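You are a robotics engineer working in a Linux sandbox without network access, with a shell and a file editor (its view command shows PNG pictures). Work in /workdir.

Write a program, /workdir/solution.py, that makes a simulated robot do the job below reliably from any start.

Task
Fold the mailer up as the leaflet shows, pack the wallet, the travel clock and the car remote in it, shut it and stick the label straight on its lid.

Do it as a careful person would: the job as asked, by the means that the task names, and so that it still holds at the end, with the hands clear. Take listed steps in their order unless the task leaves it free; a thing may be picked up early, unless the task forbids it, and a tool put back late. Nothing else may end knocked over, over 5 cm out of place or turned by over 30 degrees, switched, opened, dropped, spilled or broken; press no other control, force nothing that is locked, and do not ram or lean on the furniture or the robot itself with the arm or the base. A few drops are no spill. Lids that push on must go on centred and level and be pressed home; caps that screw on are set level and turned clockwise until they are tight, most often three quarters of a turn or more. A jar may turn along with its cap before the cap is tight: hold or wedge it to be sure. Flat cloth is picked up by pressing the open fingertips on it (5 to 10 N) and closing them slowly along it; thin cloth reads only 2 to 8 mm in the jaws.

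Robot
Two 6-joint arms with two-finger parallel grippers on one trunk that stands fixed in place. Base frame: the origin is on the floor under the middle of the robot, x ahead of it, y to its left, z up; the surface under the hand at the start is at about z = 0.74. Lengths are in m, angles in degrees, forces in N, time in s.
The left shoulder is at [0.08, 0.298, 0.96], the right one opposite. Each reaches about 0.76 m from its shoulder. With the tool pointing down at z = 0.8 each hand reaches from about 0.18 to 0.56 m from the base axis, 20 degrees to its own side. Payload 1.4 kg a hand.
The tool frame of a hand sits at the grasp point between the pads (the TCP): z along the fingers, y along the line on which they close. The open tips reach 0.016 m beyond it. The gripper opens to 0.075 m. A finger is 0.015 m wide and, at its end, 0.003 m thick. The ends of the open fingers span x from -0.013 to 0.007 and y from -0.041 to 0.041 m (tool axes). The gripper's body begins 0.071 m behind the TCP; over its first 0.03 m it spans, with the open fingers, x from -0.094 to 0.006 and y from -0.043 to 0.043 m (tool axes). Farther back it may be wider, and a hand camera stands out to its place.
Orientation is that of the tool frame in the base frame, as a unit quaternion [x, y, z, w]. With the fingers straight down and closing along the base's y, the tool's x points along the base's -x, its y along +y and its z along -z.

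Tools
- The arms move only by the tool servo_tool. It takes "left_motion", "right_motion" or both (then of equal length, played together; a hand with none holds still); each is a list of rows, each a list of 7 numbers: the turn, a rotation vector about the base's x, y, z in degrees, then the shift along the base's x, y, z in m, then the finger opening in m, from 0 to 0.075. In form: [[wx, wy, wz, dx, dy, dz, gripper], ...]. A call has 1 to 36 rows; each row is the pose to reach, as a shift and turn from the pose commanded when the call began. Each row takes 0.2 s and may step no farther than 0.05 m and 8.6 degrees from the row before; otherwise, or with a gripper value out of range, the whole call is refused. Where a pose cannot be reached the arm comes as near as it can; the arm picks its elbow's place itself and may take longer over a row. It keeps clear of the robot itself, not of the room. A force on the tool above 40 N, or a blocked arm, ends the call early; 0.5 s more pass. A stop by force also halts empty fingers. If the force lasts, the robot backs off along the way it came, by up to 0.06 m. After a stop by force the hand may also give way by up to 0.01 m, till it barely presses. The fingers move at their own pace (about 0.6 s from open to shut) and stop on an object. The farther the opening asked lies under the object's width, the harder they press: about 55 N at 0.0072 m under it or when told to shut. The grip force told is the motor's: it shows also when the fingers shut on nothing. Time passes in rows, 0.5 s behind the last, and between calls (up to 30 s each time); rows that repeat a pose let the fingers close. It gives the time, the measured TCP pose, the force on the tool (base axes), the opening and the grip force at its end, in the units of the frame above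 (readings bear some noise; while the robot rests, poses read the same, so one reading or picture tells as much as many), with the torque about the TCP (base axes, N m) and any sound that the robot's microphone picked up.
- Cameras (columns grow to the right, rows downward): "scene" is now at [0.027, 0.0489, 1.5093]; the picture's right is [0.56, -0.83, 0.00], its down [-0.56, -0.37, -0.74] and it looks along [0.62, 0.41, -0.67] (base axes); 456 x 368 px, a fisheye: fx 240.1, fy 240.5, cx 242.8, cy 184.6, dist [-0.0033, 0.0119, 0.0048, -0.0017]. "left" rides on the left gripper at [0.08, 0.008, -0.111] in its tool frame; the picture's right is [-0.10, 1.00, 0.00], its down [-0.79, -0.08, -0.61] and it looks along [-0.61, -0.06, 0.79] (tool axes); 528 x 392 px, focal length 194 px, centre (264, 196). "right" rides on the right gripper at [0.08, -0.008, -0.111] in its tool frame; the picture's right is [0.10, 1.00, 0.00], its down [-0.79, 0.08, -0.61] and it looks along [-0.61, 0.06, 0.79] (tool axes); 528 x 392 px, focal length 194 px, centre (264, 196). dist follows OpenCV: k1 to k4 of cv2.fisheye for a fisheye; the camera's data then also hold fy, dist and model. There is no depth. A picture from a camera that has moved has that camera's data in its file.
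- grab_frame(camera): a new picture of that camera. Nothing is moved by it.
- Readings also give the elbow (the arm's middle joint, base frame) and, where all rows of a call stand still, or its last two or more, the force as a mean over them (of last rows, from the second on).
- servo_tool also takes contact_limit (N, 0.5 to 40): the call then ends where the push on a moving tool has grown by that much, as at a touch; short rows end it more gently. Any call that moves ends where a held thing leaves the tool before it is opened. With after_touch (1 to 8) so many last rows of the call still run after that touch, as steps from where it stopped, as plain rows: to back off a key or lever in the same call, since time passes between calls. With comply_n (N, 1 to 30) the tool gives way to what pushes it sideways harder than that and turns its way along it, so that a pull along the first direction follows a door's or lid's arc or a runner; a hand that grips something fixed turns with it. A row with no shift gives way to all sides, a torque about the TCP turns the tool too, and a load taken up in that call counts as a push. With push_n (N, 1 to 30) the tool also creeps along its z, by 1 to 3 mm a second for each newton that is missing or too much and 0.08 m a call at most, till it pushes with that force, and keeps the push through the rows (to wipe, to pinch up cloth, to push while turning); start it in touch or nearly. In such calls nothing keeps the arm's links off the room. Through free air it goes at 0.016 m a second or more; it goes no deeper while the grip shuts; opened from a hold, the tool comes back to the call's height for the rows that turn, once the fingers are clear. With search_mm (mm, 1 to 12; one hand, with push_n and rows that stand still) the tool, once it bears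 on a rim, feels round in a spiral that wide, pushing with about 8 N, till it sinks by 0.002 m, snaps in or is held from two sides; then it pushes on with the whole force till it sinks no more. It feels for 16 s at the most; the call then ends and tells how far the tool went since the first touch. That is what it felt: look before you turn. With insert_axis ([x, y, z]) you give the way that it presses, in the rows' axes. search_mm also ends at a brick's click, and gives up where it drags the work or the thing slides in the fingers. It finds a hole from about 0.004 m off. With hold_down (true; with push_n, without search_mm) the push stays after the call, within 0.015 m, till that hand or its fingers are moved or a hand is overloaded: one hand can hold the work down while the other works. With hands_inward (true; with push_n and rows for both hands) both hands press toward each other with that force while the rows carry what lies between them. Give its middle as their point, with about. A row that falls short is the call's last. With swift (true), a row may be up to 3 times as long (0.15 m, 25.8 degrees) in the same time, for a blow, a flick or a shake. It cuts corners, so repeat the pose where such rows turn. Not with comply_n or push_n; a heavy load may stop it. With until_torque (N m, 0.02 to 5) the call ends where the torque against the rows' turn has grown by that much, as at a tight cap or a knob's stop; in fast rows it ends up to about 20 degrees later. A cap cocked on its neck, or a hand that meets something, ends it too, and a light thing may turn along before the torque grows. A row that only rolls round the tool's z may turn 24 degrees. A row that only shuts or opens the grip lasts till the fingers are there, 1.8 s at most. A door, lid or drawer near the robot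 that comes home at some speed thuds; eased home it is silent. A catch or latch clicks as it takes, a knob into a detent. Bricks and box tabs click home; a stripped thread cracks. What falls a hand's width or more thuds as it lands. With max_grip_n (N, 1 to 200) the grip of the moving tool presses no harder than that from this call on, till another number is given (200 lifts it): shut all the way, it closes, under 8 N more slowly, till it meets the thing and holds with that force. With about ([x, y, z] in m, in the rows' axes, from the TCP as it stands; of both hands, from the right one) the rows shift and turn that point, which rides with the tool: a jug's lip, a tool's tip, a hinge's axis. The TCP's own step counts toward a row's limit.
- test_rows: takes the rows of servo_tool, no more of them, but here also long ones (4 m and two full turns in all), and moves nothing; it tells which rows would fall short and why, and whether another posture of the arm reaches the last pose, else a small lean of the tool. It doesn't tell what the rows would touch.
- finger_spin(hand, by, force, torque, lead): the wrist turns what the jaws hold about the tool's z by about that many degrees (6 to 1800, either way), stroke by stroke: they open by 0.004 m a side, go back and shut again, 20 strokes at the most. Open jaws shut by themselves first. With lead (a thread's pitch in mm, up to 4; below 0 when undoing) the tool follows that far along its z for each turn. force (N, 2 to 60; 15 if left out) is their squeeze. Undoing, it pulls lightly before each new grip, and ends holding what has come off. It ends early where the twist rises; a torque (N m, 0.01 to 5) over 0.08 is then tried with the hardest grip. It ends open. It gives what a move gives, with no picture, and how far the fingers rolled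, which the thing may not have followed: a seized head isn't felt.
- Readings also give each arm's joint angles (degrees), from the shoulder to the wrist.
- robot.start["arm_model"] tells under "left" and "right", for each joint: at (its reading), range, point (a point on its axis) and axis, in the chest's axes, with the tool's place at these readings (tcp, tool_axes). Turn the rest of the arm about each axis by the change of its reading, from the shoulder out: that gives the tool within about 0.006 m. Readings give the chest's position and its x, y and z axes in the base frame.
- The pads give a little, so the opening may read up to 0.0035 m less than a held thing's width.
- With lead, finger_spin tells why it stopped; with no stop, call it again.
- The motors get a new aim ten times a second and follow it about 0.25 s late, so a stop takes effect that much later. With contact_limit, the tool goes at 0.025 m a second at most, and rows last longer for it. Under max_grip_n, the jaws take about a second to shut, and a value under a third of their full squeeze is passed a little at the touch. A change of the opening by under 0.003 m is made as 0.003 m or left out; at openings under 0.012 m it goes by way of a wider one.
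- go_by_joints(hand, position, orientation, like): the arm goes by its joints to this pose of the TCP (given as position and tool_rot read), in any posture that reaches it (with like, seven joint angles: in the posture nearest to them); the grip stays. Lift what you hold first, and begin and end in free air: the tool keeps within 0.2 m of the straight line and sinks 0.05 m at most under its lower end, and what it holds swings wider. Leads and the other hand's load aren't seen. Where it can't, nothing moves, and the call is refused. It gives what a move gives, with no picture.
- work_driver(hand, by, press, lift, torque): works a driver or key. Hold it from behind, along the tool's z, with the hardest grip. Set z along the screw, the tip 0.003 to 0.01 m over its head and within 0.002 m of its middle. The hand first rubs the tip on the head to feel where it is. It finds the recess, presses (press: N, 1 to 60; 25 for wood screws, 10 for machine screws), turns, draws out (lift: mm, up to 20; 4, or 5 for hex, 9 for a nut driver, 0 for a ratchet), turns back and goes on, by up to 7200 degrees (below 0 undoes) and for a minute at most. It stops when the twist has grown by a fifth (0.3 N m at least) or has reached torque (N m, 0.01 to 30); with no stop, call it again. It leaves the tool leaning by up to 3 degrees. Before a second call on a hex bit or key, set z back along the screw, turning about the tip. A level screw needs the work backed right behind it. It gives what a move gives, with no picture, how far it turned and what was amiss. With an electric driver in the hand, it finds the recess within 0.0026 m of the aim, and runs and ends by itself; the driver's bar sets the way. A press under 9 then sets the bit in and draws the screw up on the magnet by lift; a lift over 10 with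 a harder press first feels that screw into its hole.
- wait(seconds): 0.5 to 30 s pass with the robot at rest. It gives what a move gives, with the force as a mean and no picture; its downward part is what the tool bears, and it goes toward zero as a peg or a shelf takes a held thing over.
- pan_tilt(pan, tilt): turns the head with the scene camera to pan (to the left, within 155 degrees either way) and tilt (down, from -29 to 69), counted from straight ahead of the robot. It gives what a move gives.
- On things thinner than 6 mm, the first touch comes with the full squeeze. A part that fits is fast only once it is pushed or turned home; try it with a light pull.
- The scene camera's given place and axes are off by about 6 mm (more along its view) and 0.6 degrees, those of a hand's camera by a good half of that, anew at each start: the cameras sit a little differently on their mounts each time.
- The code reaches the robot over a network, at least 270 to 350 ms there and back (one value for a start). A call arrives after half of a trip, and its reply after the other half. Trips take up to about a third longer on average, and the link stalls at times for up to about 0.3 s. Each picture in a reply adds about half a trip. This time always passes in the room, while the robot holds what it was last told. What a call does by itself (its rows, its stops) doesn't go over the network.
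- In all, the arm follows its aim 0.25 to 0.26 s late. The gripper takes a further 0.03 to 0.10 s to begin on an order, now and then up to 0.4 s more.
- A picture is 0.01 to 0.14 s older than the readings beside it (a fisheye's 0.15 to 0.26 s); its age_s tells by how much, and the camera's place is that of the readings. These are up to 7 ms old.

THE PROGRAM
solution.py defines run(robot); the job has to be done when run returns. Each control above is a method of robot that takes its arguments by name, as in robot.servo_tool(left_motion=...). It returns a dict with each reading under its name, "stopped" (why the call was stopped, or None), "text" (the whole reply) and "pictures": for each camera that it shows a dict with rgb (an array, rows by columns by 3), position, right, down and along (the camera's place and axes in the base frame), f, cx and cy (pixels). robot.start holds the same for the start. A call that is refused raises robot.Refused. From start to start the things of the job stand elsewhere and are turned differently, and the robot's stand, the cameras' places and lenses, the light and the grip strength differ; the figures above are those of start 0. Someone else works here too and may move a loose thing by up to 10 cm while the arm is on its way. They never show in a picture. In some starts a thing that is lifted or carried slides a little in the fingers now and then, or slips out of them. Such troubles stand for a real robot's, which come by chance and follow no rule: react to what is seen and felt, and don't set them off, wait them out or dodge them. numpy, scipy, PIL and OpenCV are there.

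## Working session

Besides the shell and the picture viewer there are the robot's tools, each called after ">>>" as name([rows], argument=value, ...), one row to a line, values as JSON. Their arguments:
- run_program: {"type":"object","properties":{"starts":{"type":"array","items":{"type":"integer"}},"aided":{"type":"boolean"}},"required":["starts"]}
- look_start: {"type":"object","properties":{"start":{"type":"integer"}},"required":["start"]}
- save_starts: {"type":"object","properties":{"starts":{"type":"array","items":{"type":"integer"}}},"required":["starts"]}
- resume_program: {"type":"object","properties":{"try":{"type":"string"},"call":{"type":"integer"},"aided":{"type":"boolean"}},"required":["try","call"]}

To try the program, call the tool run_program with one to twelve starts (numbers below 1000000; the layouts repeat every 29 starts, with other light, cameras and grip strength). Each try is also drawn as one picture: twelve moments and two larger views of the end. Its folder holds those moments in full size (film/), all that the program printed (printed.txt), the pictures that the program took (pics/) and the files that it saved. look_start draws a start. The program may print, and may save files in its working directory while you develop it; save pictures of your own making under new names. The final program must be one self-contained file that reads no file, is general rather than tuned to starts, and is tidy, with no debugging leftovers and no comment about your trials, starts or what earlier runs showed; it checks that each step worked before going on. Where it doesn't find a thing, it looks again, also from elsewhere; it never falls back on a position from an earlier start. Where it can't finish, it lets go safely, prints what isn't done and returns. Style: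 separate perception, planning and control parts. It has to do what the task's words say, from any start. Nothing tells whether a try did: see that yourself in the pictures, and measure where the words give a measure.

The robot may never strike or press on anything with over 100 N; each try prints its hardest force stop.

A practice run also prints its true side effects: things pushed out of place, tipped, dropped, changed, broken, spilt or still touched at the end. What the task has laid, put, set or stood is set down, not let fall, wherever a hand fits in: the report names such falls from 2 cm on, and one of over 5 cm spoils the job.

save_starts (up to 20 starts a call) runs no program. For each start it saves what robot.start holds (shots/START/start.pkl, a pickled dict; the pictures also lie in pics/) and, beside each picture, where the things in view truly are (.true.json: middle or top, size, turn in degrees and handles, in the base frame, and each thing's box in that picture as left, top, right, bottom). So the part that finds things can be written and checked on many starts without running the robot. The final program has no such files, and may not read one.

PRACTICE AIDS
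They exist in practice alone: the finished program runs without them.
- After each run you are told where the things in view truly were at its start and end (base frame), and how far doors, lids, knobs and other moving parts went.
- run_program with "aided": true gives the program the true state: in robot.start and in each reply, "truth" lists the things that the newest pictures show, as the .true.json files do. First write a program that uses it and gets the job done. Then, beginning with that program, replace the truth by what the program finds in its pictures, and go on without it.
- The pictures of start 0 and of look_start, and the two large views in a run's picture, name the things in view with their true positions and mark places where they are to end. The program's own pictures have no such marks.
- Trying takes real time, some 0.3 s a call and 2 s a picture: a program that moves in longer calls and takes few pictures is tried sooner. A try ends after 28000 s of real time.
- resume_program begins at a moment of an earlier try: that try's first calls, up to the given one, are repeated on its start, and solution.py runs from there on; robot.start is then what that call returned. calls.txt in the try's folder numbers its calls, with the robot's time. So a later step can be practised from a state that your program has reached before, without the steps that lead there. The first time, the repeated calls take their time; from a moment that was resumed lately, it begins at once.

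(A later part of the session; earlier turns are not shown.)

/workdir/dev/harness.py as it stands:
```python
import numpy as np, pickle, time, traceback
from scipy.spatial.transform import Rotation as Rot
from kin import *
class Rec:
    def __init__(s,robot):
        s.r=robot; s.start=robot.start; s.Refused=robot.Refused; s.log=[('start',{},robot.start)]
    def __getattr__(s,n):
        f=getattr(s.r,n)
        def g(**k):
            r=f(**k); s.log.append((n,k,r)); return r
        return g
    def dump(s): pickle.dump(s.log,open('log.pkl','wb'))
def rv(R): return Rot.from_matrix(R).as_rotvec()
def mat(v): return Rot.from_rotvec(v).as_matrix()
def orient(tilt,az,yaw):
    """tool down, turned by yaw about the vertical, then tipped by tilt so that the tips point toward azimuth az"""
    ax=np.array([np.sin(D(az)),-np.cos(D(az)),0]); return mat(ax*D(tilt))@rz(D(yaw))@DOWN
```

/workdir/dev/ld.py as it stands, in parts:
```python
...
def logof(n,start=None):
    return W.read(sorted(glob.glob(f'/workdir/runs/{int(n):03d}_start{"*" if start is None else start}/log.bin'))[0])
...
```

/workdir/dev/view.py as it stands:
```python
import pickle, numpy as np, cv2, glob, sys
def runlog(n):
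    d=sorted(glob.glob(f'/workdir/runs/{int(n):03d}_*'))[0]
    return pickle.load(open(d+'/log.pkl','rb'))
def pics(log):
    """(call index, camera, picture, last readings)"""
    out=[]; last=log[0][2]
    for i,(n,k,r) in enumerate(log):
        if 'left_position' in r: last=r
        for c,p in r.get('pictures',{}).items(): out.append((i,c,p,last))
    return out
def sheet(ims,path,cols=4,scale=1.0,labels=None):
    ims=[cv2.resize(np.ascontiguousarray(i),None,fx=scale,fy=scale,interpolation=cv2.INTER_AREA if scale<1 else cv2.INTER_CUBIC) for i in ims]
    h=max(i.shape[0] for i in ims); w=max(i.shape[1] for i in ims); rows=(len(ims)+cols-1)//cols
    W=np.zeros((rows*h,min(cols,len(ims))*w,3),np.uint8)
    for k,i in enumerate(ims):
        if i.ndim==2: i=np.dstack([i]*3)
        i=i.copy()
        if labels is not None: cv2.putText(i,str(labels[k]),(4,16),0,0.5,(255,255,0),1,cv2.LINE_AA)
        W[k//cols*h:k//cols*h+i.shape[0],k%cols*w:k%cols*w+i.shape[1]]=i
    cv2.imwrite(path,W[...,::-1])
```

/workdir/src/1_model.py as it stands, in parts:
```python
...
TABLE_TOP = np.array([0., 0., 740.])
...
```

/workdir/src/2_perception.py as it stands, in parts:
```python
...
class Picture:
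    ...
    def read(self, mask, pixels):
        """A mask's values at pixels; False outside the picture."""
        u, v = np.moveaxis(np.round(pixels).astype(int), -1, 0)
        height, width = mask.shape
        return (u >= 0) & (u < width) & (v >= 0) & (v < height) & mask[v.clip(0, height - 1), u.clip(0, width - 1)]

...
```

View /workdir/v/a.png

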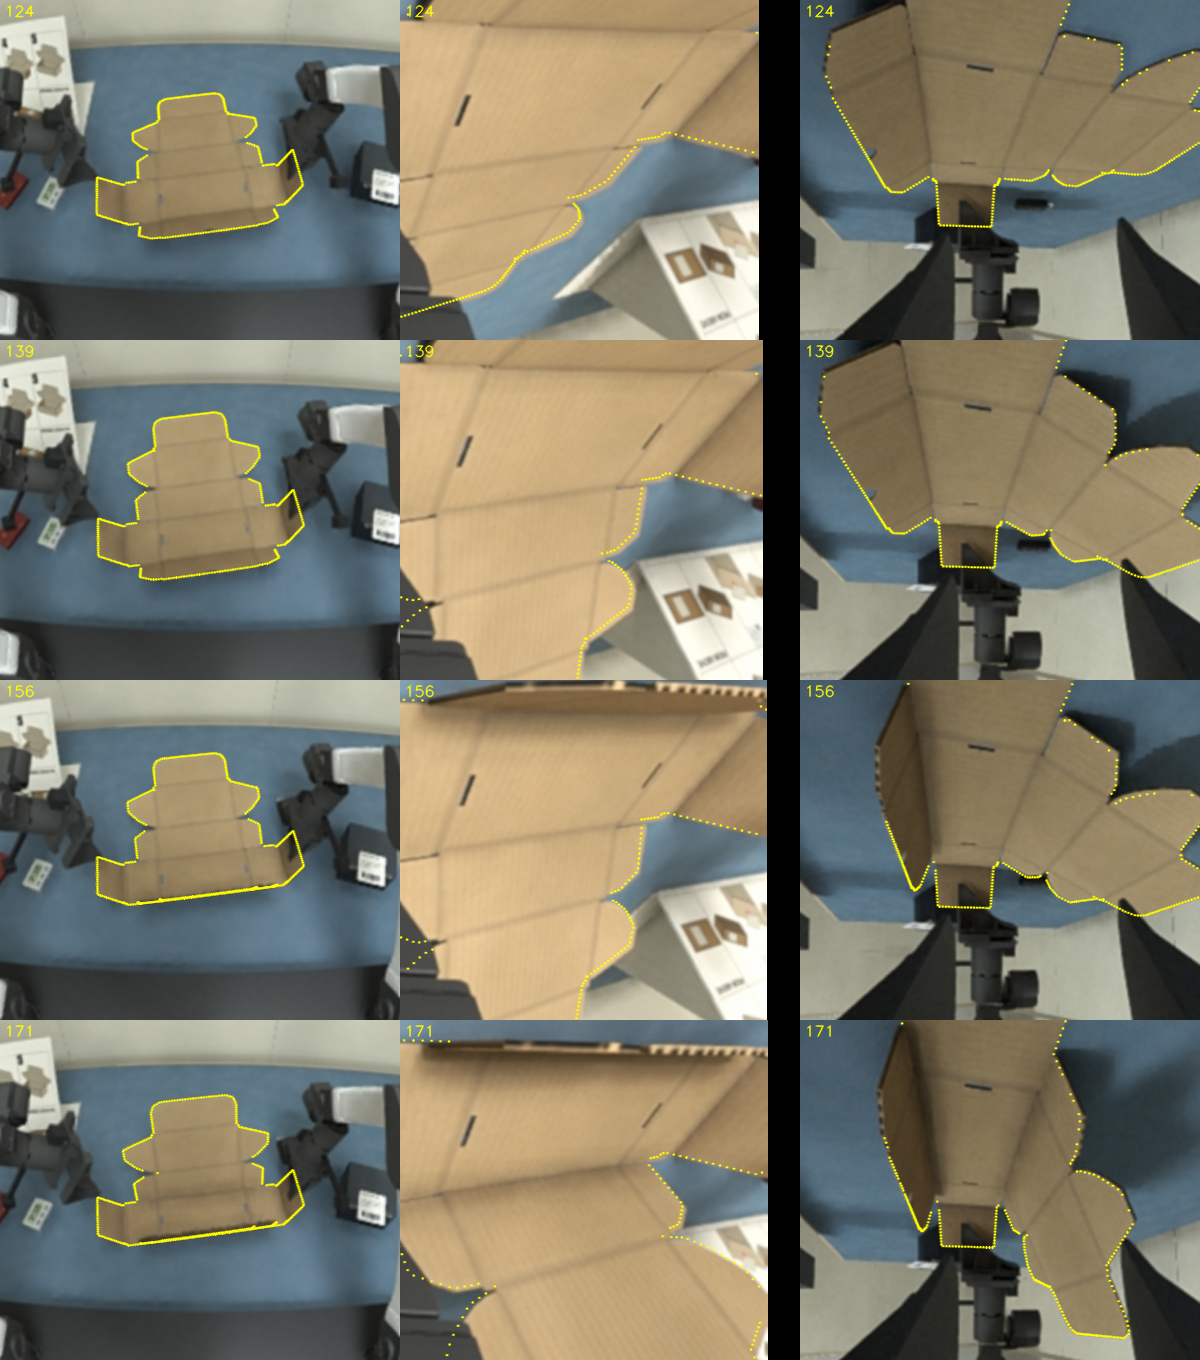

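```bash
cd /workdir; wc dev/lib*.py dev/harness.py; grep -n "^def \|^class \|^    def " dev/lib[1-6].py | cut -c1-170
```

```text
  129   518  8483 dev/lib0.py
   31   122  1793 dev/lib1.py
   36   145  2095 dev/lib2.py
   50   187  2771 dev/lib3.py
  192   832 14055 dev/lib4.py
  122   415  8948 dev/lib5.py
   24    70  1665 dev/lib6.py
   17    72   779 dev/harness.py
  601  2361 40589 total
dev/lib1.py:5:class Bot(lib0.Bot):
dev/lib1.py:7:    def play(s,paths,hold=1,**kw):
dev/lib1.py:16:    def lpath(s,h,way,v=0.01,w=6,g=None):
dev/lib1.py:27:    def Fb(s,f): return rz(s.box[2])@np.array(f,float)
dev/lib1.py:28:    def rep(s,h,tag=''):
dev/lib1.py:30:    def ang(s):
dev/lib2.py:4:def solve(s,p,R,F=None,pt=(0,0,0.016)):
dev/lib2.py:11:def cs(a): return np.cos(D(a)),np.sin(D(a))
dev/lib2.py:12:class Bot(lib1.Bot):
dev/lib2.py:13:    def T(s,p,tilt,az,yaw,g=0,F=(0,0,0),side=0,px=0,s_=0):
dev/lib2.py:16:    def lpath(s,h,way,v=0.01,w=6,g=None):
dev/lib2.py:22:    def goto(s,**k):
dev/lib2.py:24:    def move(s,v=0.01,hold=2,**k):
dev/lib2.py:26:    def st(s,tag='',hands='lr'):
dev/lib2.py:32:    def look(s,*c):
dev/lib2.py:34:    def retrue(s):
dev/lib3.py:5:class Bot(lib2.Bot):
dev/lib3.py:7:    def __init__(s,robot):
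dev/lib3.py:10:    def load(s,path):
dev/lib3.py:16:    def P(s,p,R,g=0,F=(0,0,0),side=0,d=0,px=0):
dev/lib3.py:19:    def tr(s,name='mailer'):
dev/lib3.py:22:    def play(s,paths,hold=1,**kw):
dev/lib3.py:41:    def st(s,tag='',hands='lr'):
dev/lib3.py:45:    def look(s,*c):
dev/lib3.py:47:    def save(s,n):
dev/lib3.py:49:    def retrue(s):
dev/lib4.py:4:class Side:
dev/lib4.py:6:    def __init__(z,b,s): z.b=b; z.s=s; z.n={'w':'r' if s>0 else 'l','h':'l' if s>0 else 'r'}
dev/lib4.py:7:    def P(z,p,fwd,lean,yaw,g=0,F=(0,0,0),side=0,px=0,d=0,head=0):
dev/lib4.py:9:    def move(z,v=0.01,hold=2,**k): z.b.move(v,hold,**{z.n[a]:w for a,w in k.items()})
dev/lib4.py:10:    def goto(z,**k): z.b.goto(**{z.n[a]:w for a,w in k.items()})
dev/lib4.py:11:    def H(z,x,y,h,F=(0,0,0),fw=0,ln=-30,yaw=-90): return z.P([x,y,h],fw,ln,yaw,0,F,px=5)
dev/lib4.py:12:def wait(b,t):
dev/lib4.py:14:def rotx(a): return rx(D(a))
dev/lib4.py:15:def Q(S,p,R,g=0,F=(0,0,0),side=0,d=16,px=0):
dev/lib4.py:19:def bo(*a): return rz(np.pi/2)@ori(*a)
dev/lib4.py:20:def prise(S,N=8,top=100):
dev/lib4.py:24:    def A(a,r=70.2,k=1):
dev/lib4.py:34:def grip(S,a=90,fw=0,g=0,r=48,y=0,tilt=0,fz=0,lift=0,off=0,dy=0):
dev/lib4.py:39:def _ang(s):
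dev/lib4.py:46:def axes(u,n):
dev/lib4.py:49:def sweep(b,key,a0,a1,**k): b.exp=lambda t: {**k,key:a0+(a1-a0)*t}
dev/lib4.py:50:def front(S,a,f=1,x=-50,off=0):
dev/lib4.py:55:def back(S,a,f=1,x=62,r=192,g=50,off=0):
dev/lib4.py:59:def ear(S,k,a,w,f=1,r=38,v=33,off=0):
dev/lib4.py:66:def side(S,ow,iw,g=0,n=0,fw=25,r=48):
dev/lib4.py:70:def fork(S,x,z,g=75,F=(0,0,0),fw=27,y=2,ln=0): return Q(S,[x,y,z],bo(fw,ln,0),g,F,side=1,d=0)
dev/lib4.py:71:def palm(S,x,z,g,f=0,fw=44,y=-32): return Q(S,[x,y,z],bo(fw,0,0),g,(0,0,-f),d=76,px=8)
dev/lib4.py:72:def setgrip(b,h,n):
dev/lib4.py:74:def heard(b,n0): return DRY[0] is None and any('click' in str(r.get('heard','')) for _,_,r in b.r.log[n0:])
dev/lib4.py:75:def roll(S):
dev/lib4.py:77:    def K(x,z,ln,g=75,F=(0,0,0),y=5): return Q(S,[x,y,z],ry(D(ln))@bo(36,0,0),g,F,side=1,d=0)
dev/lib4.py:78:    def V(ow,th,L,F=2):
dev/lib4.py:95:def _tips():
dev/lib4.py:99:def push(S,k,ang,uv,R,F=0,off=0,inward=0):
dev/lib4.py:103:def ear(S,k,a,w,f=1,r=37,v=38,off=0,give=0.18):
dev/lib4.py:108:def fpin(S,g,f=0,up=0,a=90,x=38):
dev/lib4.py:110:def holdfront(S,a=81,f=16):
dev/lib4.py:112:def dropfront(S):
dev/lib4.py:114:def ears(S,st,bw):
dev/lib4.py:124:def repush(S,a0=55):
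dev/lib4.py:127:def hoist(S):
dev/lib4.py:134:def back(S,a,f=1,x=62,r=192,g=50,off=0):
dev/lib4.py:138:def back(S,a,f=1,x=62,r=192,g=50,off=0):
dev/lib4.py:142:def ears(S,st,bw,fw):
dev/lib4.py:150:def roll(S,stop=False):
dev/lib4.py:152:    def K(x,z,ln,g=75,F=(0,0,0),y=5): return Q(S,[x,y,z],ry(D(ln))@bo(36,0,0),g,F,side=1,d=0)
dev/lib4.py:153:    def V(ow,th,L,F=2):
dev/lib4.py:164:def latch(S):
dev/lib4.py:173:def ears(S,st,bw,fw):
dev/lib4.py:181:def hoist(S,fw=25):
dev/lib4.py:186:def tab(b,k):
dev/lib4.py:191:def palm(S,x,z,g,f=0,lam=0,fx=0,fw=44,y=-32): return Q(S,[x,y,z],ry(D(-lam))@bo(fw,0,0),g,(-fx,0,-f),d=76,px=8)
dev/lib4.py:192:def clamp(S,g,lam=0,f=0,z=34,fw=36,y=0,x=95): return Q(S,[x,y,z],ry(D(-lam))@bo(fw,0,0),g,(0,0,-f),d=12)
dev/lib5.py:3:def solve(s,p,R,F=None):
dev/lib5.py:10:def lpath(s,h,way,v=0.01,w=6,g=None):
dev/lib5.py:21:def heel(S,x,z,g,f=0,lam=0,psi=0,fx=0,P=0,fw=44,y=-32):
dev/lib5.py:25:def reanchor(b):
dev/lib5.py:30:def tpin(S,g,f=0,up=0,a=0,x=30,r=30,ln=20,fy=0):
dev/lib5.py:32:def wing(S,a,f=1,r=48,v=55,off=0,yaw=-90):
dev/lib5.py:35:def foldwing(S,top=160):
dev/lib5.py:42:def tpin(S,g,f=0,up=0,a=0,x=45,r=32,ln=50,fy=0):
dev/lib5.py:44:def wing(S,a,f=1,r=48,v=55,off=0):
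dev/lib5.py:47:def holdtuck(S,f=8):
dev/lib5.py:49:def droptuck(S):
dev/lib5.py:51:def foldwing(S,top=160):
dev/lib5.py:58:def lidpts(phi,beta,rt,rl):
dev/lib5.py:61:def vtip(S,P,fwd,g,F=(0,0),side=1,ln=25,x=0): return Q(S,[x,*P],rotx(fwd)@bo(0,ln,90),g,(0,*F),side=side,d=0,px=5)
dev/lib5.py:62:def vpush(S,phi,beta,f=1,off=0):
dev/lib5.py:65:def vhold(S,phi,beta=125,rt=35,f=4,dg=0):
dev/lib5.py:67:def lidpush(S,phi,fwd=0,g=60,f=5,rl=32): return vtip(S,lidpts(phi,0,0,rl)[1],fwd,g,(0,-f),side=-1)
dev/lib5.py:68:def vpush(S,phi,beta,f=1,off=0):
dev/lib5.py:71:def tfork(S,beta,f=1,phi=4,r=36,x=45):
dev/lib5.py:74:def vpush(S,phi,beta,f=1,off=0):
dev/lib5.py:77:def wpin(S,g,f=0,up=0,aw=82,u=38,v=42,fw=52,fy=0):
dev/lib5.py:80:def wpin(S,g,f=0,up=0,aw=76,u=42,v=52,fw=55,fy=0):
dev/lib5.py:83:def tfork(S,beta,f=1,phi=2,r=36,x=45):
dev/lib5.py:86:def vhold(S,phi,beta=125,rt=35,f=4,dg=0):
dev/lib5.py:88:def vpush(S,phi,beta,f=1,off=0,r=47):
dev/lib5.py:91:def vhold(S,phi,beta=125,rt=45,f=4,dg=0,n=0):
dev/lib5.py:93:def vpush(S,phi,beta,f=1,off=0,r=42):
dev/lib5.py:96:def vhold(S,phi,beta=138,rt=38,f=4,dg=0,n=0):
dev/lib5.py:98:def lidpush(S,phi,fwd=0,g=60,f=5,rl=35): return vtip(S,lidpts(phi,0,0,rl)[1],fwd,g,(0,-f),side=-1)
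dev/lib5.py:99:def actual(b,h):
dev/lib5.py:102:def trim(b,h,wp,axes=(0,1,2),n=3,tol=2,fmax=12,gain=0.8):
dev/lib5.py:111:def vpush(S,phi,beta,f=1,off=0,r=42):
dev/lib5.py:114:def vhold(S,phi,beta=122,rt=34,f=4,dg=0,n=0,up=0):
dev/lib5.py:116:def lidpush(S,phi,fwd=0,g=60,f=5,rl=24): return vtip(S,lidpts(phi,0,0,rl)[1],fwd,g,(0,-f),side=-1)
dev/lib5.py:117:def lpin(S,g,back=0,up=0,ln=68,hd=-35,x=19,y=-22,z=75.3):
dev/lib5.py:120:def lpin(S,g,back=0,up=0,fw=45,yaw=90,x=0,y=-24,z=75.3):
dev/lib6.py:2:def prise2(S,N=6,pk=48,top=130):
dev/lib6.py:7:    def A(a,r=148.2,k=1):
dev/lib6.py:15:    def U(a,r=76,deep=18,f=0):
```

```bash
cd /workdir; sed -n 3,10p dev/lib2.py; sed -n 3,20p dev/lib5.py; sed -n '50,54p;99,123p;134,149p;173,180p' dev/lib4.py; grep -n "^C\b\|^KQ\|^COMP\|^K=\|STIFF\|def comp" dev/kin.py dev/lib0.py | head; grep -l "front(S\|front(L" runs/0*/solution.py 2>/dev/null | tail -3; ls runs/099_start11
```

```text
import lib1, lib0
def solve(s,p,R,F=None,pt=(0,0,0.016)):
    B=mat(D(s.x[12:15])); a,m=ik(s.h,B.T@(np.asarray(p)-s.b0-s.x[15:18]/1000)+s.b0,B.T@R)
    a=a-D(s.x[:6]); a=a-SAG*grav(s.h,a)
    if F is not None:
        t,T,P,A=chain(s.h,a); tau=(np.cross(t+T@np.array(getattr(s,'pt',pt))-P,F)*A).sum(1); a=a+tau*(1/STIFF+SAG)
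    return a,m
lib0.Arm.solve=solve
def solve(s,p,R,F=None):
    B=mat(D(s.x[12:15])); a,m=ik(s.h,B.T@(np.asarray(p)-s.b0-s.x[15:18]/1000)+s.b0,B.T@R)
    a=a-D(s.x[:6]); a=a-SAG*grav(s.h,a)
    if F is not None:
        t,T,P,A=chain(s.h,a); tau=((np.cross(t+T@np.array(getattr(s,'pt',(0,0,0.016)))-P,F[:3])+F[3:])*A).sum(1); a=a+tau*(1/STIFF+SAG)
    return a,m
lib0.Arm.solve=solve
def lpath(s,h,way,v=0.01,w=6,g=None):
    A=s.arm[h]; out=[]; g=A.g if g is None else g; six=lambda F: np.r_[F,np.zeros(6-len(F))]
    for wp in way:
        p,R,g,F,A.pt=wp; F0=six(getattr(A,'F',np.zeros(3))); A.F=F=six(F); p0,R0=A.goal; d=rv(R@R0.T); pt=np.array(A.pt); c0,c=p0+R0@pt,p+R@pt
        n=max(1,int(np.ceil(max(np.linalg.norm(p-p0)/v,np.linalg.norm(d)/D(w),np.linalg.norm((F-F0)*[1,1,1,10,10,10])/2.5)-1e-6)))
        for i in range(1,n+1):
            Ri=mat(d*i/n)@R0; pi=c0+(c-c0)*i/n-Ri@pt; a,m=A.solve(pi,Ri,F0+(F-F0)*i/n); out.append((a,g,A.solve(pi,Ri)[0]))
            if m<0: raise RuntimeError('UNREACHABLE %s %s %s'%(h,p,np.degrees(a).round()))
        A.goal=(p,R)
    return out
Bot.lpath=lpath
def front(S,a,f=1,x=-50,off=0):
    c,s=cs(a); F=f*I(a,[40,80,145],[0.5,3,3.5])
    if a<90: p=[x,-49-72*c-1.5*s-3-off,1.5+72*s-15]; F=(0,F,0)
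    else: p=[x,-49-57*c-4.5*s,1.5+57*s-3*c]; F=(0,F*s,F*c)
    return Q(S,p,bo(18,15,90),0,F,d=0)
def push(S,k,ang,uv,R,F=0,off=0,inward=0):
    """shut fingertips behind the flat point uv of panel k, just touching it"""
    Re,te=frames(ang)[k]; L=TIPS@R.T@Re; n,c=geo.EDG[k]; ins=((L[:,:2]+uv)@n.T-c).max(1)<0; ins[0]=True
    return Q(S,Re@[*uv,-L[ins,2].max()-off]+te,R,0,F*Re[:,2]-inward*Re[:,0],d=0)
def ear(S,k,a,w,f=1,r=37,v=38,off=0,give=0.18):
    c,s=cs(a); F=f*I(a,[0,15,150],[0,1.8,2.8]); ang={k+'w':w+F*c*v*give,'r'+k+'e':a}
    if k=='f': R=bo(I(a,[0,60,150],[28,32,25]),I(a,[0,60,150],[30,30,52]),I(a,[0,60,150],[-45,-45,-25]))
    else: R=bo(50,I(a,[0,20,110,150],[30,24,26,12]),I(a,[0,20,60,110,150],[-38,-30,-30,-15,0]))
    return push(S,'r'+k+'e',ang,np.array([95+r,(49+v)*(1 if k=='b' else -1)]),R,F,off,f*I(a,[0,10,30,50],[0,1.5,1.5,0]) if k=='b' else 0)
def fpin(S,g,f=0,up=0,a=90,x=38):
    c,s=cs(a); r=32+up; return Q(S,[x+up*0.5,-49-r*c,1.5+r*s],rotx(90-a)@bo(0,28,90),g,(0,0,-f),d=0)
def holdfront(S,a=81,f=16):
    S.goto(w=fpin(S,30,up=110,a=a)); S.move(w=[fpin(S,30,a=a)]); S.move(w=[fpin(S,0,a=a)],hold=4); S.move(w=[fpin(S,0,4),fpin(S,0,f)])
def dropfront(S):
    S.move(w=[fpin(S,0)]); S.move(w=[fpin(S,30)],hold=3); S.move(0.02,w=[fpin(S,30,up=110)])
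def ears(S,st,bw):
    b=S.b; w=S.n['w']; b.exp=st; b.skip=('fw',w+'be',w+'fe')
    E=lambda k,a,*p,**kw: ear(S,k,a,bw if k=='b' else 90,*p,give=0.18*(k=='b' and bw<85),**kw)
    S.goto(w=S.P([200,60,110],50,30,-38)); S.move(0.02,w=[E('b',0,0,off=14,r=60,v=50),E('b',0,0,off=4)]); b.st('at be',w); b.exp=None
    S.move(0.005,w=[E('b',a) for a in range(5,146,5)]); b.st('be',w)
    wait(b,3); S.move(w=[E('b',a,0) for a in range(140,69,-10)]+[E('b',70,0,v=100,off=10)]); b.st('rest',w)
    S.goto(w=E('f',0,v=100,off=15)); S.move(w=[E('f',0,off=12)])
    S.move(0.005,w=[E('f',a) for a in range(5,150,5)]); b.st('fe',w)
    wait(b,3); S.move(w=[E('f',a,0) for a in range(140,69,-10)]+[E('f',70,0,v=100,off=10)]); b.st('rest',w)
    st.update({w+'fe':88,w+'be':88})
def back(S,a,f=1,x=62,r=192,g=50,off=0):
    c,s=cs(a); n=np.array([0,-s,c]); u=bo(I(a,[35,90,145],[25,0,10]),I(a,[35,90,145],[55,55,35]),0)[:,2]
    F=f*I(a,[35,80,145],[0.3,1.2,1.3]); gap=1.5+off+(83-x)*max(0,-u@n)/abs(u[0]); c2,s2=cs(min(a,135))
    return Q(S,np.array([x,49+r*c,1.5+r*s])-gap*n,axes(u,np.array([0,-s2,c2])),g,F*n,side=-1,d=0)
def back(S,a,f=1,x=62,r=192,g=50,off=0):
    c,s=cs(a); n=np.array([0,-s,c]); u=bo(I(a,[35,90,130,155],[25,0,5,-8]),I(a,[35,90,145],[55,55,35]),0)[:,2]
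    F=f*I(a,[35,80,145],[0.3,1.2,1.3]); gap=1.5+off+(83-x)*max(0,-u@n)/abs(u[0]); c2,s2=cs(min(a,135))
    return Q(S,np.array([x,49+r*c,1.5+r*s])-gap*n,axes(u,np.array([0,-s2,c2])),g,F*n,side=-1,d=0)
def ears(S,st,bw,fw):
    b=S.b; w=S.n['w']; b.exp=st; b.skip=('fw',w+'be',w+'fe',S.n['h']+'iw'); W={'b':bw,'f':fw}
    E=lambda k,a,*p,**kw: ear(S,k,a,W[k],*p,give=0.18*(W[k]<85),**kw)
    S.goto(w=S.P([200,60,110],50,30,-38)); S.move(0.02,w=[E('b',0,0,off=14,r=60,v=50),E('b',0,0,off=4)]); b.st('at be',''); b.exp=None
    S.move(0.005,w=[E('b',a) for a in range(5,146,5)]+[E('b',a,0) for a in range(140,69,-10)]+[E('b',70,0,v=100,off=10)]); b.st('be','')
    S.goto(w=E('f',0,v=100,off=15)); S.move(w=[E('f',0,off=12)])
    S.move(0.005,w=[E('f',a) for a in range(5,146,5)]+[E('f',a,0) for a in range(140,69,-10)]+[E('f',70,0,v=100,off=10)]); b.st('fe','')
    st.update({w+'fe':88,w+'be':88})
def ears(S,st,bw,fw):
    b=S.b; w=S.n['w']; b.exp=st; b.skip=('fw',w+'be',w+'fe',S.n['h']+'iw'); W={'b':bw,'f':fw}
    E=lambda k,a,*p,**kw: ear(S,k,a,W[k],*p,give=0.18*(W[k]<85),**kw)
    S.goto(w=S.P([200,60,110],50,30,-38)); S.move(0.02,w=[E('b',0,0,off=14,r=60,v=50),E('b',0,0,off=4)]); b.exp=None
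    S.move(0.005,w=[E('b',a) for a in range(5,151,5)]); b.st('peak',''); S.move(w=[E('b',a,0) for a in range(140,69,-10)]+[E('b',70,0,v=100,off=10)],hold=0); b.st('be','')
    S.goto(w=E('f',0,v=100,off=15)); S.move(w=[E('f',0,off=12)],hold=0)
    S.move(0.005,w=[E('f',a) for a in range(5,146,5)]); b.st('peak',''); S.move(w=[E('f',a,0) for a in range(140,69,-10)]+[E('f',70,0,v=100,off=10)],hold=0); b.st('fe','')
    st.update({w+'fe':88,w+'be':88})
dev/lib0.py:11:K=np.array([194.55,263.5,195.5,0]); SAG=D([0,0.05,0.05,0.48,1.1,1.1]); TZ=0.74
dev/lib0.py:31:            return a+(np.cross(t-P,F)*A).sum(1)/STIFF,m
dev/lib0.py:34:STIFF=np.array([80,80,80,16,11.5,11.])
runs/099_start18/solution.py
runs/099_start6/solution.py
runs/099_start8/solution.py
calls.txt
ck0.pkl
ck1.pkl
ck2.pkl
ck3.pkl
ck4.pkl
ck5.pkl
dev.txt
film
film.png
log.bin
pics
printed.txt
solution.py
```

```bash
cd /workdir; cat > /tmp/a.py <<'E'
exec(open('/workdir/dev/ld.py').read())
L=logof(99,11)
for i,n,k,r in L:
    if n=='servo_tool' and (149<=i<=180 or 192<=i<=200):
        h=[x for x in k][0].split('_')[0]; T={t['name'][7:]:t for t in r.get('truth',[])}
        print(i,h,len(k[h+'_motion']),(np.array(r[h+'_position'])*1000-TABLE_TOP).round(),r[h+'_contact_force'],{n:round(t['now']) for n,t in T.items() if n in('front wall','back wall','lid','right back ear')},[ (t['centre'],t['yaw'],t.get('tilt')) for n,t in T.items() if n==''])
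E
python /tmp/a.py; ls runs/099_start11/pics | wc -l; cat runs/099_start11/calls.txt | sed -n 150,156p | cut -c1-200
```

```text
150 left 13 [280. -68. 104.] [-0.8, -0.2, 1.0] {'front wall': 37, 'right back ear': 0, 'back wall': 26} [([0.376, -0.354, 0.815], -106.0, 0)]
151 left 36 [382. -52.  71.] [-6.5, 5.3, 2.8] {'front wall': 116, 'right back ear': 0, 'back wall': 26} [([0.376, -0.354, 0.815], -106.0, 0)]
152 left 27 [314. -64. 148.] [-0.5, 0.6, -1.8] {'right back ear': 0, 'front wall': 70, 'back wall': 26} [([0.376, -0.354, 0.815], -106.0, 0)]
153 left 14 [381. 205. 174.] [2.2, -0.5, 1.2] {'right back ear': 0} [([0.376, -0.354, 0.815], -106.0, 0)]
157 left 12 [314. -63. 103.] [1.2, 0.9, -0.4] {'front wall': 70, 'right back ear': 0, 'back wall': 26} [([0.376, -0.354, 0.815], -106.0, 0)]
158 left 36 [358. -55.  73.] [-3.9, 4.1, -0.1] {'front wall': 92, 'right back ear': 0, 'back wall': 26} [([0.376, -0.354, 0.815], -106.0, 0)]
159 left 9 [317. -62. 148.] [0.7, -1.1, -1.2] {'right back ear': 0, 'front wall': 76, 'back wall': 26} [([0.376, -0.354, 0.815], -106.0, 0)]
160 left 14 [388. 209. 174.] [0.7, -0.1, 0.5] {'right back ear': 0} [([0.376, -0.354, 0.815], -106.0, 0)]
164 left 12 [579. 147. 136.] [-1.2, 0.0, 0.5] {'right back ear': 0, 'lid': 1} [([0.376, -0.354, 0.815], -106.0, 0)]
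165 left 36 [402.  73. 198.] [-0.7, 2.3, -1.2] {'right back ear': 0, 'lid': 8} [([0.376, -0.354, 0.815], -106.0, 0)]
166 left 36 [351.  69. 187.] [1.3, -0.7, 1.6] {'right back ear': -1, 'lid': 4} [([0.376, -0.354, 0.815], -106.0, 0)]
167 left 21 [441. 184. 198.] [-1.7, -1.0, -2.0] {'right back ear': -1} [([0.376, -0.354, 0.815], -106.0, 0)]
168 left 6 [386. 207. 175.] [1.6, -0.4, 0.0] {'right back ear': -1} [([0.376, -0.354, 0.815], -106.0, 0)]
172 left 6 [479. 142. 191.] [-0.5, 0.4, -0.4] {'right back ear': -1, 'lid': 1} [([0.376, -0.354, 0.815], -106.0, 0)]
173 left 36 [286.  62. 143.] [2.5, -1.2, 1.0] {'right back ear': -1, 'lid': 4} [([0.376, -0.354, 0.815], -106.0, 0)]
174 left 36 [436.  76. 202.] [-2.6, 0.7, 0.3] {'right back ear': -1, 'lid': 4} [([0.376, -0.354, 0.815], -106.0, 0)]
175 left 10 [437. 184. 199.] [0.7, -0.2, -1.3] {'right back ear': -1} [([0.376, -0.354, 0.815], -106.0, 0)]
176 left 6 [383. 206. 173.] [1.6, 0.2, 1.2] {'right back ear': -1} [([0.376, -0.354, 0.815], -106.0, 0)]
180 right 23 [ 431. -249.   81.] [-2.8, 0.7, 0.1] {'right back ear': -1} [([0.376, -0.354, 0.815], -106.0, 0)]
193 right 14 [ 460. -151.  120.] [-0.6, 1.0, -0.1] {'front wall': 90, 'back wall': 73, 'right back ear': -1, 'lid': 3} [([0.376, -0.354, 0.815], -106.0, 0)]
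194 right 36 [420. -51.  64.] [-0.5, -0.9, -3.0] {'front wall': 90, 'right back ear': 1, 'back wall': 72} [([0.376, -0.354, 0.815], -106.0, 0)]
195 right 36 [452. -65. 119.] [-1.3, -0.5, -0.7] {'front wall': 90, 'right back ear': 1, 'back wall': 72} [([0.376, -0.354, 0.815], -106.0, 0)]
196 right 16 [ 425. -152.  180.] [-1.3, 1.0, -0.5] {'front wall': 90, 'back wall': 72, 'lid': 3} [([0.376, -0.354, 0.815], -106.0, 0)]
200 right 13 [ 480. -144.  120.] [0.4, 0.8, 1.3] {'front wall': 90, 'back wall': 72, 'right back ear': 1} [([0.376, -0.354, 0.815], -106.0, 0)]
198
150 407.1 s servo_tool
151 415.2 s servo_tool
152 421.4 s servo_tool
153 425.1 s servo_tool
154 425.4 s grab_frame
155 425.9 s grab_frame
156 426.3 s grab_frame
```

```bash
cd /workdir; cat > dev/pp.py <<'E'
from ld import *
def pp(run,start,calls,cams=('scene','right','left'),scale=0.75,cols=3,box=None):
    ims=[];lab=[]
    for i,n,k,r in logof(run,start):
        if n!='mark' and i in calls:
            for c in cams:
                if c in r.get('pictures',{}):
                    im=np.asarray(r['pictures'][c]['rgb'])
                    if c=='scene' and box: im=cv2.resize(im[box[1]:box[3],box[0]:box[2]],None,fx=528/(box[2]-box[0]),fy=528/(box[2]-box[0]),interpolation=cv2.INTER_CUBIC)
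                    ims.append(im); lab.append(f'{i} {c}')
    print(lab); sheet(ims,'/workdir/v/a.png',cols,scale,lab)
if __name__=='__main__': pp(int(sys.argv[1]),int(sys.argv[2]),eval(sys.argv[3]),**eval('dict(%s)'%(sys.argv[4] if len(sys.argv)>4 else '')))
E
cd dev; python pp.py 99 11 "(193,194,195)" "box=(120,90,360,270)"; ls ../runs/099_start11/pics | tail -8
```

```text
[]
251_left.json
251_left.png
253_scene.json
253_scene.png
254_right.json
254_right.png
255_left.json
255_left.pngTraceback (most recent call last):
  File "/workdir/dev/pp.py", line 12, in <module>
    if __name__=='__main__': pp(int(sys.argv[1]),int(sys.argv[2]),eval(sys.argv[3]),**eval('dict(%s)'%(sys.argv[4] if len(sys.argv)>4 else '')))
                             ~~^^^^^^^^^^^^^^^^^^^^^^^^^^^^^^^^^^^^^^^^^^^^^^^^^^^^^^^^^^^^^^^^^^^^^^^^^^^^^^^^^^^^^^^^^^^^^^^^^^^^^^^^^^^^^^^^^
  File "/workdir/dev/pp.py", line 11, in pp
    print(lab); sheet(ims,'/workdir/v/a.png',cols,scale,lab)
                ~~~~~^^^^^^^^^^^^^^^^^^^^^^^^^^^^^^^^^^^^^^^
  File "/workdir/dev/view.py", line 14, in sheet
    h=max(i.shape[0] for i in ims); w=max(i.shape[1] for i in ims); rows=(len(ims)+cols-1)//cols
ValueError: max() iterable argument is empty
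```

```bash
cd /workdir; grep -l "front(" runs/0[0-8]*/solution.py | tr '\n' ' '; for f in $(grep -l "[^d]front(" runs/0[0-8]*/solution.py | tail -2); do echo; echo $f; grep -n "front(\|back(" $f | cut -c1-260; cat $(dirname $f)/printed.txt | cut -c1-220 | head -30; done
```

```text
runs/048_start11/solution.py runs/049_start11/solution.py runs/050_start11/solution.py runs/052_start11/solution.py runs/058_start11/solution.py runs/063_start11/solution.py runs/064_start11/solution.py runs/065_start11/solution.py runs/068_start11/solution.py runs/071_start11/solution.py runs/072_start11/solution.py runs/078_start11/solution.py runs/079_start11/solution.py 
runs/078_start11/solution.py
7:        dropfront(L); b.st('free','')
8:        L.goto(w=L.P([200,60,200],20,40,90,50)); L.goto(w=back(L,55,0,x=120,off=10)); L.move(w=[back(L,55,0,off=10)]); b.st('at',''); b.exp=None
10:            L.move(0.015,w=[back(L,x) for x in (a-5,a)]); b.st('bw%d'%a,'l')
11:        L.move(0.015,w=[back(L,a,0) for a in range(95,79,-5)]+[back(L,80,0,off=20),back(L,80,0,x=170,off=20)]); b.st('rest','')
free bw=60 fw=90 liw=47 rbe=89 rfe=89 riw=86 row=90 rwt=94 [0 2 2] 1 0
at bw=60 fw=90 rbe=89 rfe=89 riw=86 row=90 rwt=94 [0 1 2] 1 0
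bw70 l [-63 116 177] [ 0  1 -1] bw=70 fw=90 rbe=89 rfe=89 riw=86 row=90 rwt=94 [0 1 2] 1 1
bw80 l [-65  85 188] [-1  5  0] bw=71 fw=90 l=8 rbe=89 rfe=89 riw=86 row=90 rwt=94 tf=2 [-2 -4  6] 4 2
bw90 l [-67  55 192] [-1  5  0] bw=71 fw=90 l=16 rbe=89 rfe=89 riw=87 row=90 rwt=94 tf=3 [ -4 -11   7] 8 3
bw100 l [-68  22 188] [-1  5  1] bw=72 fw=90 l=29 rbe=89 rfe=89 riw=87 row=90 rwt=93 tf=3 [ -5 -14   6] 9 2
rest bw=72 fw=90 l=12 rbe=89 rfe=89 riw=88 row=90 rwt=92 [ -4 -13   4] 9 1
CHECKPOINT p 157

runs/079_start11/solution.py
6:        b.move(l=[heel(L,95,85,20)],r=[fpin(R,0)]); b.move(0.02,l=[heel(L,95,170,20,y=-60)]); b.goto(l=L.P([220,0,200],10,30,0)); dropfront(R); b.retrue(); b.st('free',''); b.save('box')
NOTE stops so far 1, the hardest at 40 N
NOTE stops so far 1, the hardest at 40 N
NOTE stops so far 1, the hardest at 40 N
NOTE stops so far 1, the hardest at 40 N
NOTE stops so far 1, the hardest at 40 N
NOTE stops so far 1, the hardest at 40 N
free bw=90 fw=90 lfe=89 liw=86 low=90 lwt=93 riw=88 row=90 rwt=91 [0 0 1] 0 0
CHECKPOINT box 240
NOTE stops so far 1, the hardest at 40 N
NOTE stops so far 1, the hardest at 40 N
NOTE stops so far 1, the hardest at 40 N
NOTE stops so far 1, the hardest at 40 N
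NOTE stops so far 1, the hardest at 40 N
NOTE stops so far 1, the hardest at 40 N
tuck l [-47  45 188] [-1 -1  8] bw=90 fw=90 lfe=89 liw=86 low=90 lwt=93 riw=88 row=90 rwt=91 [-1 -3  2] 0 0
NOTE stops so far 1, the hardest at 40 N
NOTE stops so far 1, the hardest at 40 N
at wing bw=90 fw=90 lfe=89 liw=86 low=90 lwt=93 riw=88 row=90 rwt=91 [ 0 -3  2] 0 0
NOTE stops so far 1, the hardest at 40 N
w40 l [-47  45 188] [-1 -1  8] r [124  12 124] [ 1  4 -1] bw=90 fw=90 lfe=89 liw=86 low=90 lwt=93 riw=88 rlw=46 row=90 rwt=91 [-1 -4  2] 0 0
NOTE stops so far 1, the hardest at 40 N
w100 l [-47  45 187] [-1 -1  8] r [ 79  -3 128] [ 2 -2  1] bw=90 fw=90 lfe=89 liw=86 low=90 lwt=93 riw=88 rlw=100 row=90 rwt=91 [-1 -4  2] 0 0
NOTE stops so far 1, the hardest at 40 N
w160 l [-47  46 188] [ 0 -1  7] r [ 48  30 127] [ 2 -2  2] bw=90 fw=90 lfe=89 liw=86 low=90 lwt=93 riw=88 rlw=163 row=90 rwt=91 [-1 -4  2] 0 0
NOTE stops so far 1, the hardest at 40 N
rest bw=90 fw=90 lfe=89 liw=86 low=90 lwt=93 riw=88 rlw=86 row=90 rwt=91 [-1 -4  2] 0 0
CHECKPOINT wingR 254
NOTE stops so far 1, the hardest at 40 N
NOTE stops so far 1, the hardest at 40 N
NOTE stops so far 1, the hardest at 40 N
```

```bash
cd /workdir; for r in 048 049 050 052; do echo $r; grep "front(\|back(" runs/${r}_start11/solution.py | cut -c1-240; grep -v NOTE runs/${r}_start11/printed.txt | grep -i "fw1\|bw1\|rest\|^f\|^b" | cut -c1-150 | head -14; done
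```

```text
048
        b.goto(r=R.P([60,-130,130],20,15,90)); b.goto(r=R.P([-50,-125,70],30,15,90)); b.move(r=[front(R,40,0,off=15),front(R,40,0)]); b.st('at front'); b.skip=('liw','fw')
            sweep(b,'fw',a0,a1,bw=35,liw=72,riw=50); b.move(0.006,r=[front(R,a) for a in range(a0+5,a1+1,5)]); b.st('fw%d'%a1)
        b.move(r=[front(R,a,0) for a in range(140,69,-10)]); b.st('fw rest'); b.look('l')
        b.move(0.03,r=[R.P([-50,-90,130],20,15,90)]); b.goto(r=R.P([170,60,200],20,30,90,50)); b.goto(r=back(R,35,0,x=110,off=20)); b.st('to back')
        b.move(r=[back(R,35,0,off=20),back(R,35,0)]); b.st('at back'); b.look('l','r')
            sweep(b,'bw',a0,a1,fw=88,liw=72,riw=50); b.move(0.012,r=[back(R,a) for a in range(a0+5,a1+1,5)]); b.st('bw%d'%a1)
        b.move(0.015,r=[back(R,a,0) for a in range(140,84,-5)]+[back(R,85,0,off=20),back(R,85,0,x=170,off=20)]); b.st('bw rest'); b.look('l','r','scene'); b.save('walls')
049
        b.goto(r=R.P([60,-130,130],20,15,90)); b.goto(r=R.P([-50,-125,70],30,15,90)); b.move(r=[front(R,40,0,off=15),front(R,40,0)]); b.st('at front'); b.skip=('liw','fw')
            sweep(b,'fw',a0,a1,bw=35,liw=72,riw=50); b.move(0.006,r=[front(R,a) for a in range(a0+5,a1+1,5)]); b.st('fw%d'%a1)
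        b.move(r=[front(R,a,0) for a in range(140,69,-10)]); b.st('fw rest'); b.look('l')
        b.move(0.03,r=[R.P([-50,-90,130],20,15,90)]); b.goto(r=R.P([170,60,200],20,30,90,50)); b.goto(r=back(R,35,0,x=110,off=20)); b.st('to back')
        b.move(r=[back(R,35,0,off=20),back(R,35,0)]); b.st('at back'); b.look('l','r')
            sweep(b,'bw',a0,a1,fw=88,liw=72,riw=50); b.move(0.012,r=[back(R,a) for a in range(a0+5,a1+1,5)]); b.st('bw%d'%a1)
        b.move(0.015,r=[back(R,a,0) for a in range(140,84,-5)]+[back(R,85,0,off=20),back(R,85,0,x=170,off=20)]); b.st('bw rest'); b.look('l','r','scene'); b.save('walls')
050
        b.goto(r=R.P([60,-130,130],20,15,90)); b.goto(r=R.P([-50,-125,70],18,15,90)); b.move(r=[front(R,40,0,off=15),front(R,40,0)]); b.st('at front'); b.skip=('liw','fw')
            sweep(b,'fw',a0,a1,bw=35,liw=72,riw=50); b.move(0.006,r=[front(R,a) for a in range(a0+5,a1+1,5)]); b.st('fw%d'%a1)
        b.move(r=[front(R,a,0) for a in range(140,69,-10)]); b.st('fw rest'); b.look('l')
        b.move(0.03,r=[R.P([-50,-90,130],20,15,90)]); b.goto(r=R.P([170,60,200],20,30,90,50)); b.goto(r=back(R,35,0,x=110,off=20)); b.st('to back')
        b.move(r=[back(R,35,0,off=20),back(R,35,0)]); b.st('at back'); b.look('l','r')
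            sweep(b,'bw',a0,a1,fw=88,liw=72,riw=50); b.move(0.012,r=[back(R,a) for a in range(a0+5,a1+1,5)]); b.st('bw%d'%a1)
        b.move(0.015,r=[back(R,a,0) for a in range(140,84,-5)]+[back(R,85,0,off=20),back(R,85,0,x=170,off=20)]); b.st('bw rest'); b.look('l','r','scene'); b.save('walls')
fw90 l [-190    0   42] [ 0  0 10] r [-48 -54  61] [ 3 -5  1] bw=31 fw=85 liw=71 [0 2 2] 0 0
fw145 l [-190    0   42] [ 0  0 10] r [-49  -7  42] [ 3 -6  6] bw=31 fw=137 lfe=-3 liw=71 rfe=-3 [0 2 2] 0 0
fw rest l [-190    0   42] [ 0  0 10] r [-48 -78  53] [-2  1  0] bw=31 fw=81 liw=71 [0 2 2] 0 0
bw65 l [-190    0   42] [ 0  0 10] r [ 62 140 170] [-1  6  0] bw=60 fw=81 l=5 liw=71 low=2 [0 2 8] 0 3
bw100 l [-190    0   42] [ 0  1 10] r [ 63  17 188] [1 2 0] bw=96 fw=81 l=7 liw=71 low=3 tf=2 [0 1 7] 0 3
bw145 l [-190    0   42] [ 0  1 10] r [  63 -106  112] [1 1 3] bw=137 fw=81 l=12 lbe=-3 liw=71 tf=2 [0 1 2] 0 0
bw rest l [-190    0   42] [ 0  0 10] r [170  80 194] [-1 -3 -1] bw=79 fw=81 liw=71 riw=49 [0 1 2] 0 0
052
        b.goto(r=R.P([50,-115,120],18,15,90)); b.move(r=[front(R,55,0,50,off=10)]); b.exp=None; b.move(r=[front(R,a,1,50) for a in range(55,101,5)]); b.st('fw','r')
        b.move(0.02,r=[front(R,70,0,50),R.P([50,-95,130],18,15,90)]); b.st('rest','r'); st['fw']=80; b.exp=st
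        b.goto(r=R.P([200,60,200],20,40,90,50)); b.goto(r=back(R,55,0,x=120,off=10)); b.move(r=[back(R,55,0,off=10)]); b.exp=None
        b.move(0.015,r=[back(R,a) for a in range(60,101,5)]); b.st('bw','r'); b.move(0.015,r=[back(R,a,0) for a in range(95,79,-5)]+[back(R,80,0,off=20),back(R,80,0,x=170,off=20)]); b.st('rest','r')
rest r [124  40 106] [ 0 -1 -2] bw=59 fw=81 liw=71 rbe=83 riw=49 [ 1 -1  2] 0 0
fe r [ 66 -47  41] [1 0 2] bw=59 fw=61 liw=71 rbe=83 rfe=155 [1 0 2] 0 0
rest r [122 -34 105] [-1  1 -2] bw=59 fw=65 liw=71 rbe=83 rfe=91 riw=49 [1 0 2] 0 0
fw r [ 52 -42  60] [ 2 -5  1] bw=59 fw=93 liw=71 rbe=83 rfe=91 [1 4 2] 1 0
rest r [ 51 -96 131] [ 1  0 -2] bw=59 fw=81 liw=71 rbe=83 rfe=91 [1 2 2] 0 0
bw r [ 61  18 189] [-1  4  0] bw=93 fw=81 l=10 liw=71 rfe=91 [1 0 2] 0 0
rest r [170  89 187] [-1  3  0] bw=80 fw=81 liw=71 rbe=83 riw=49 [1 0 2] 0 0
rest r [171   0 156] [ 0  0 -1] bw=79 fw=81 liw=71 rbe=83 riw=50 [0 1 2] 0 0
```

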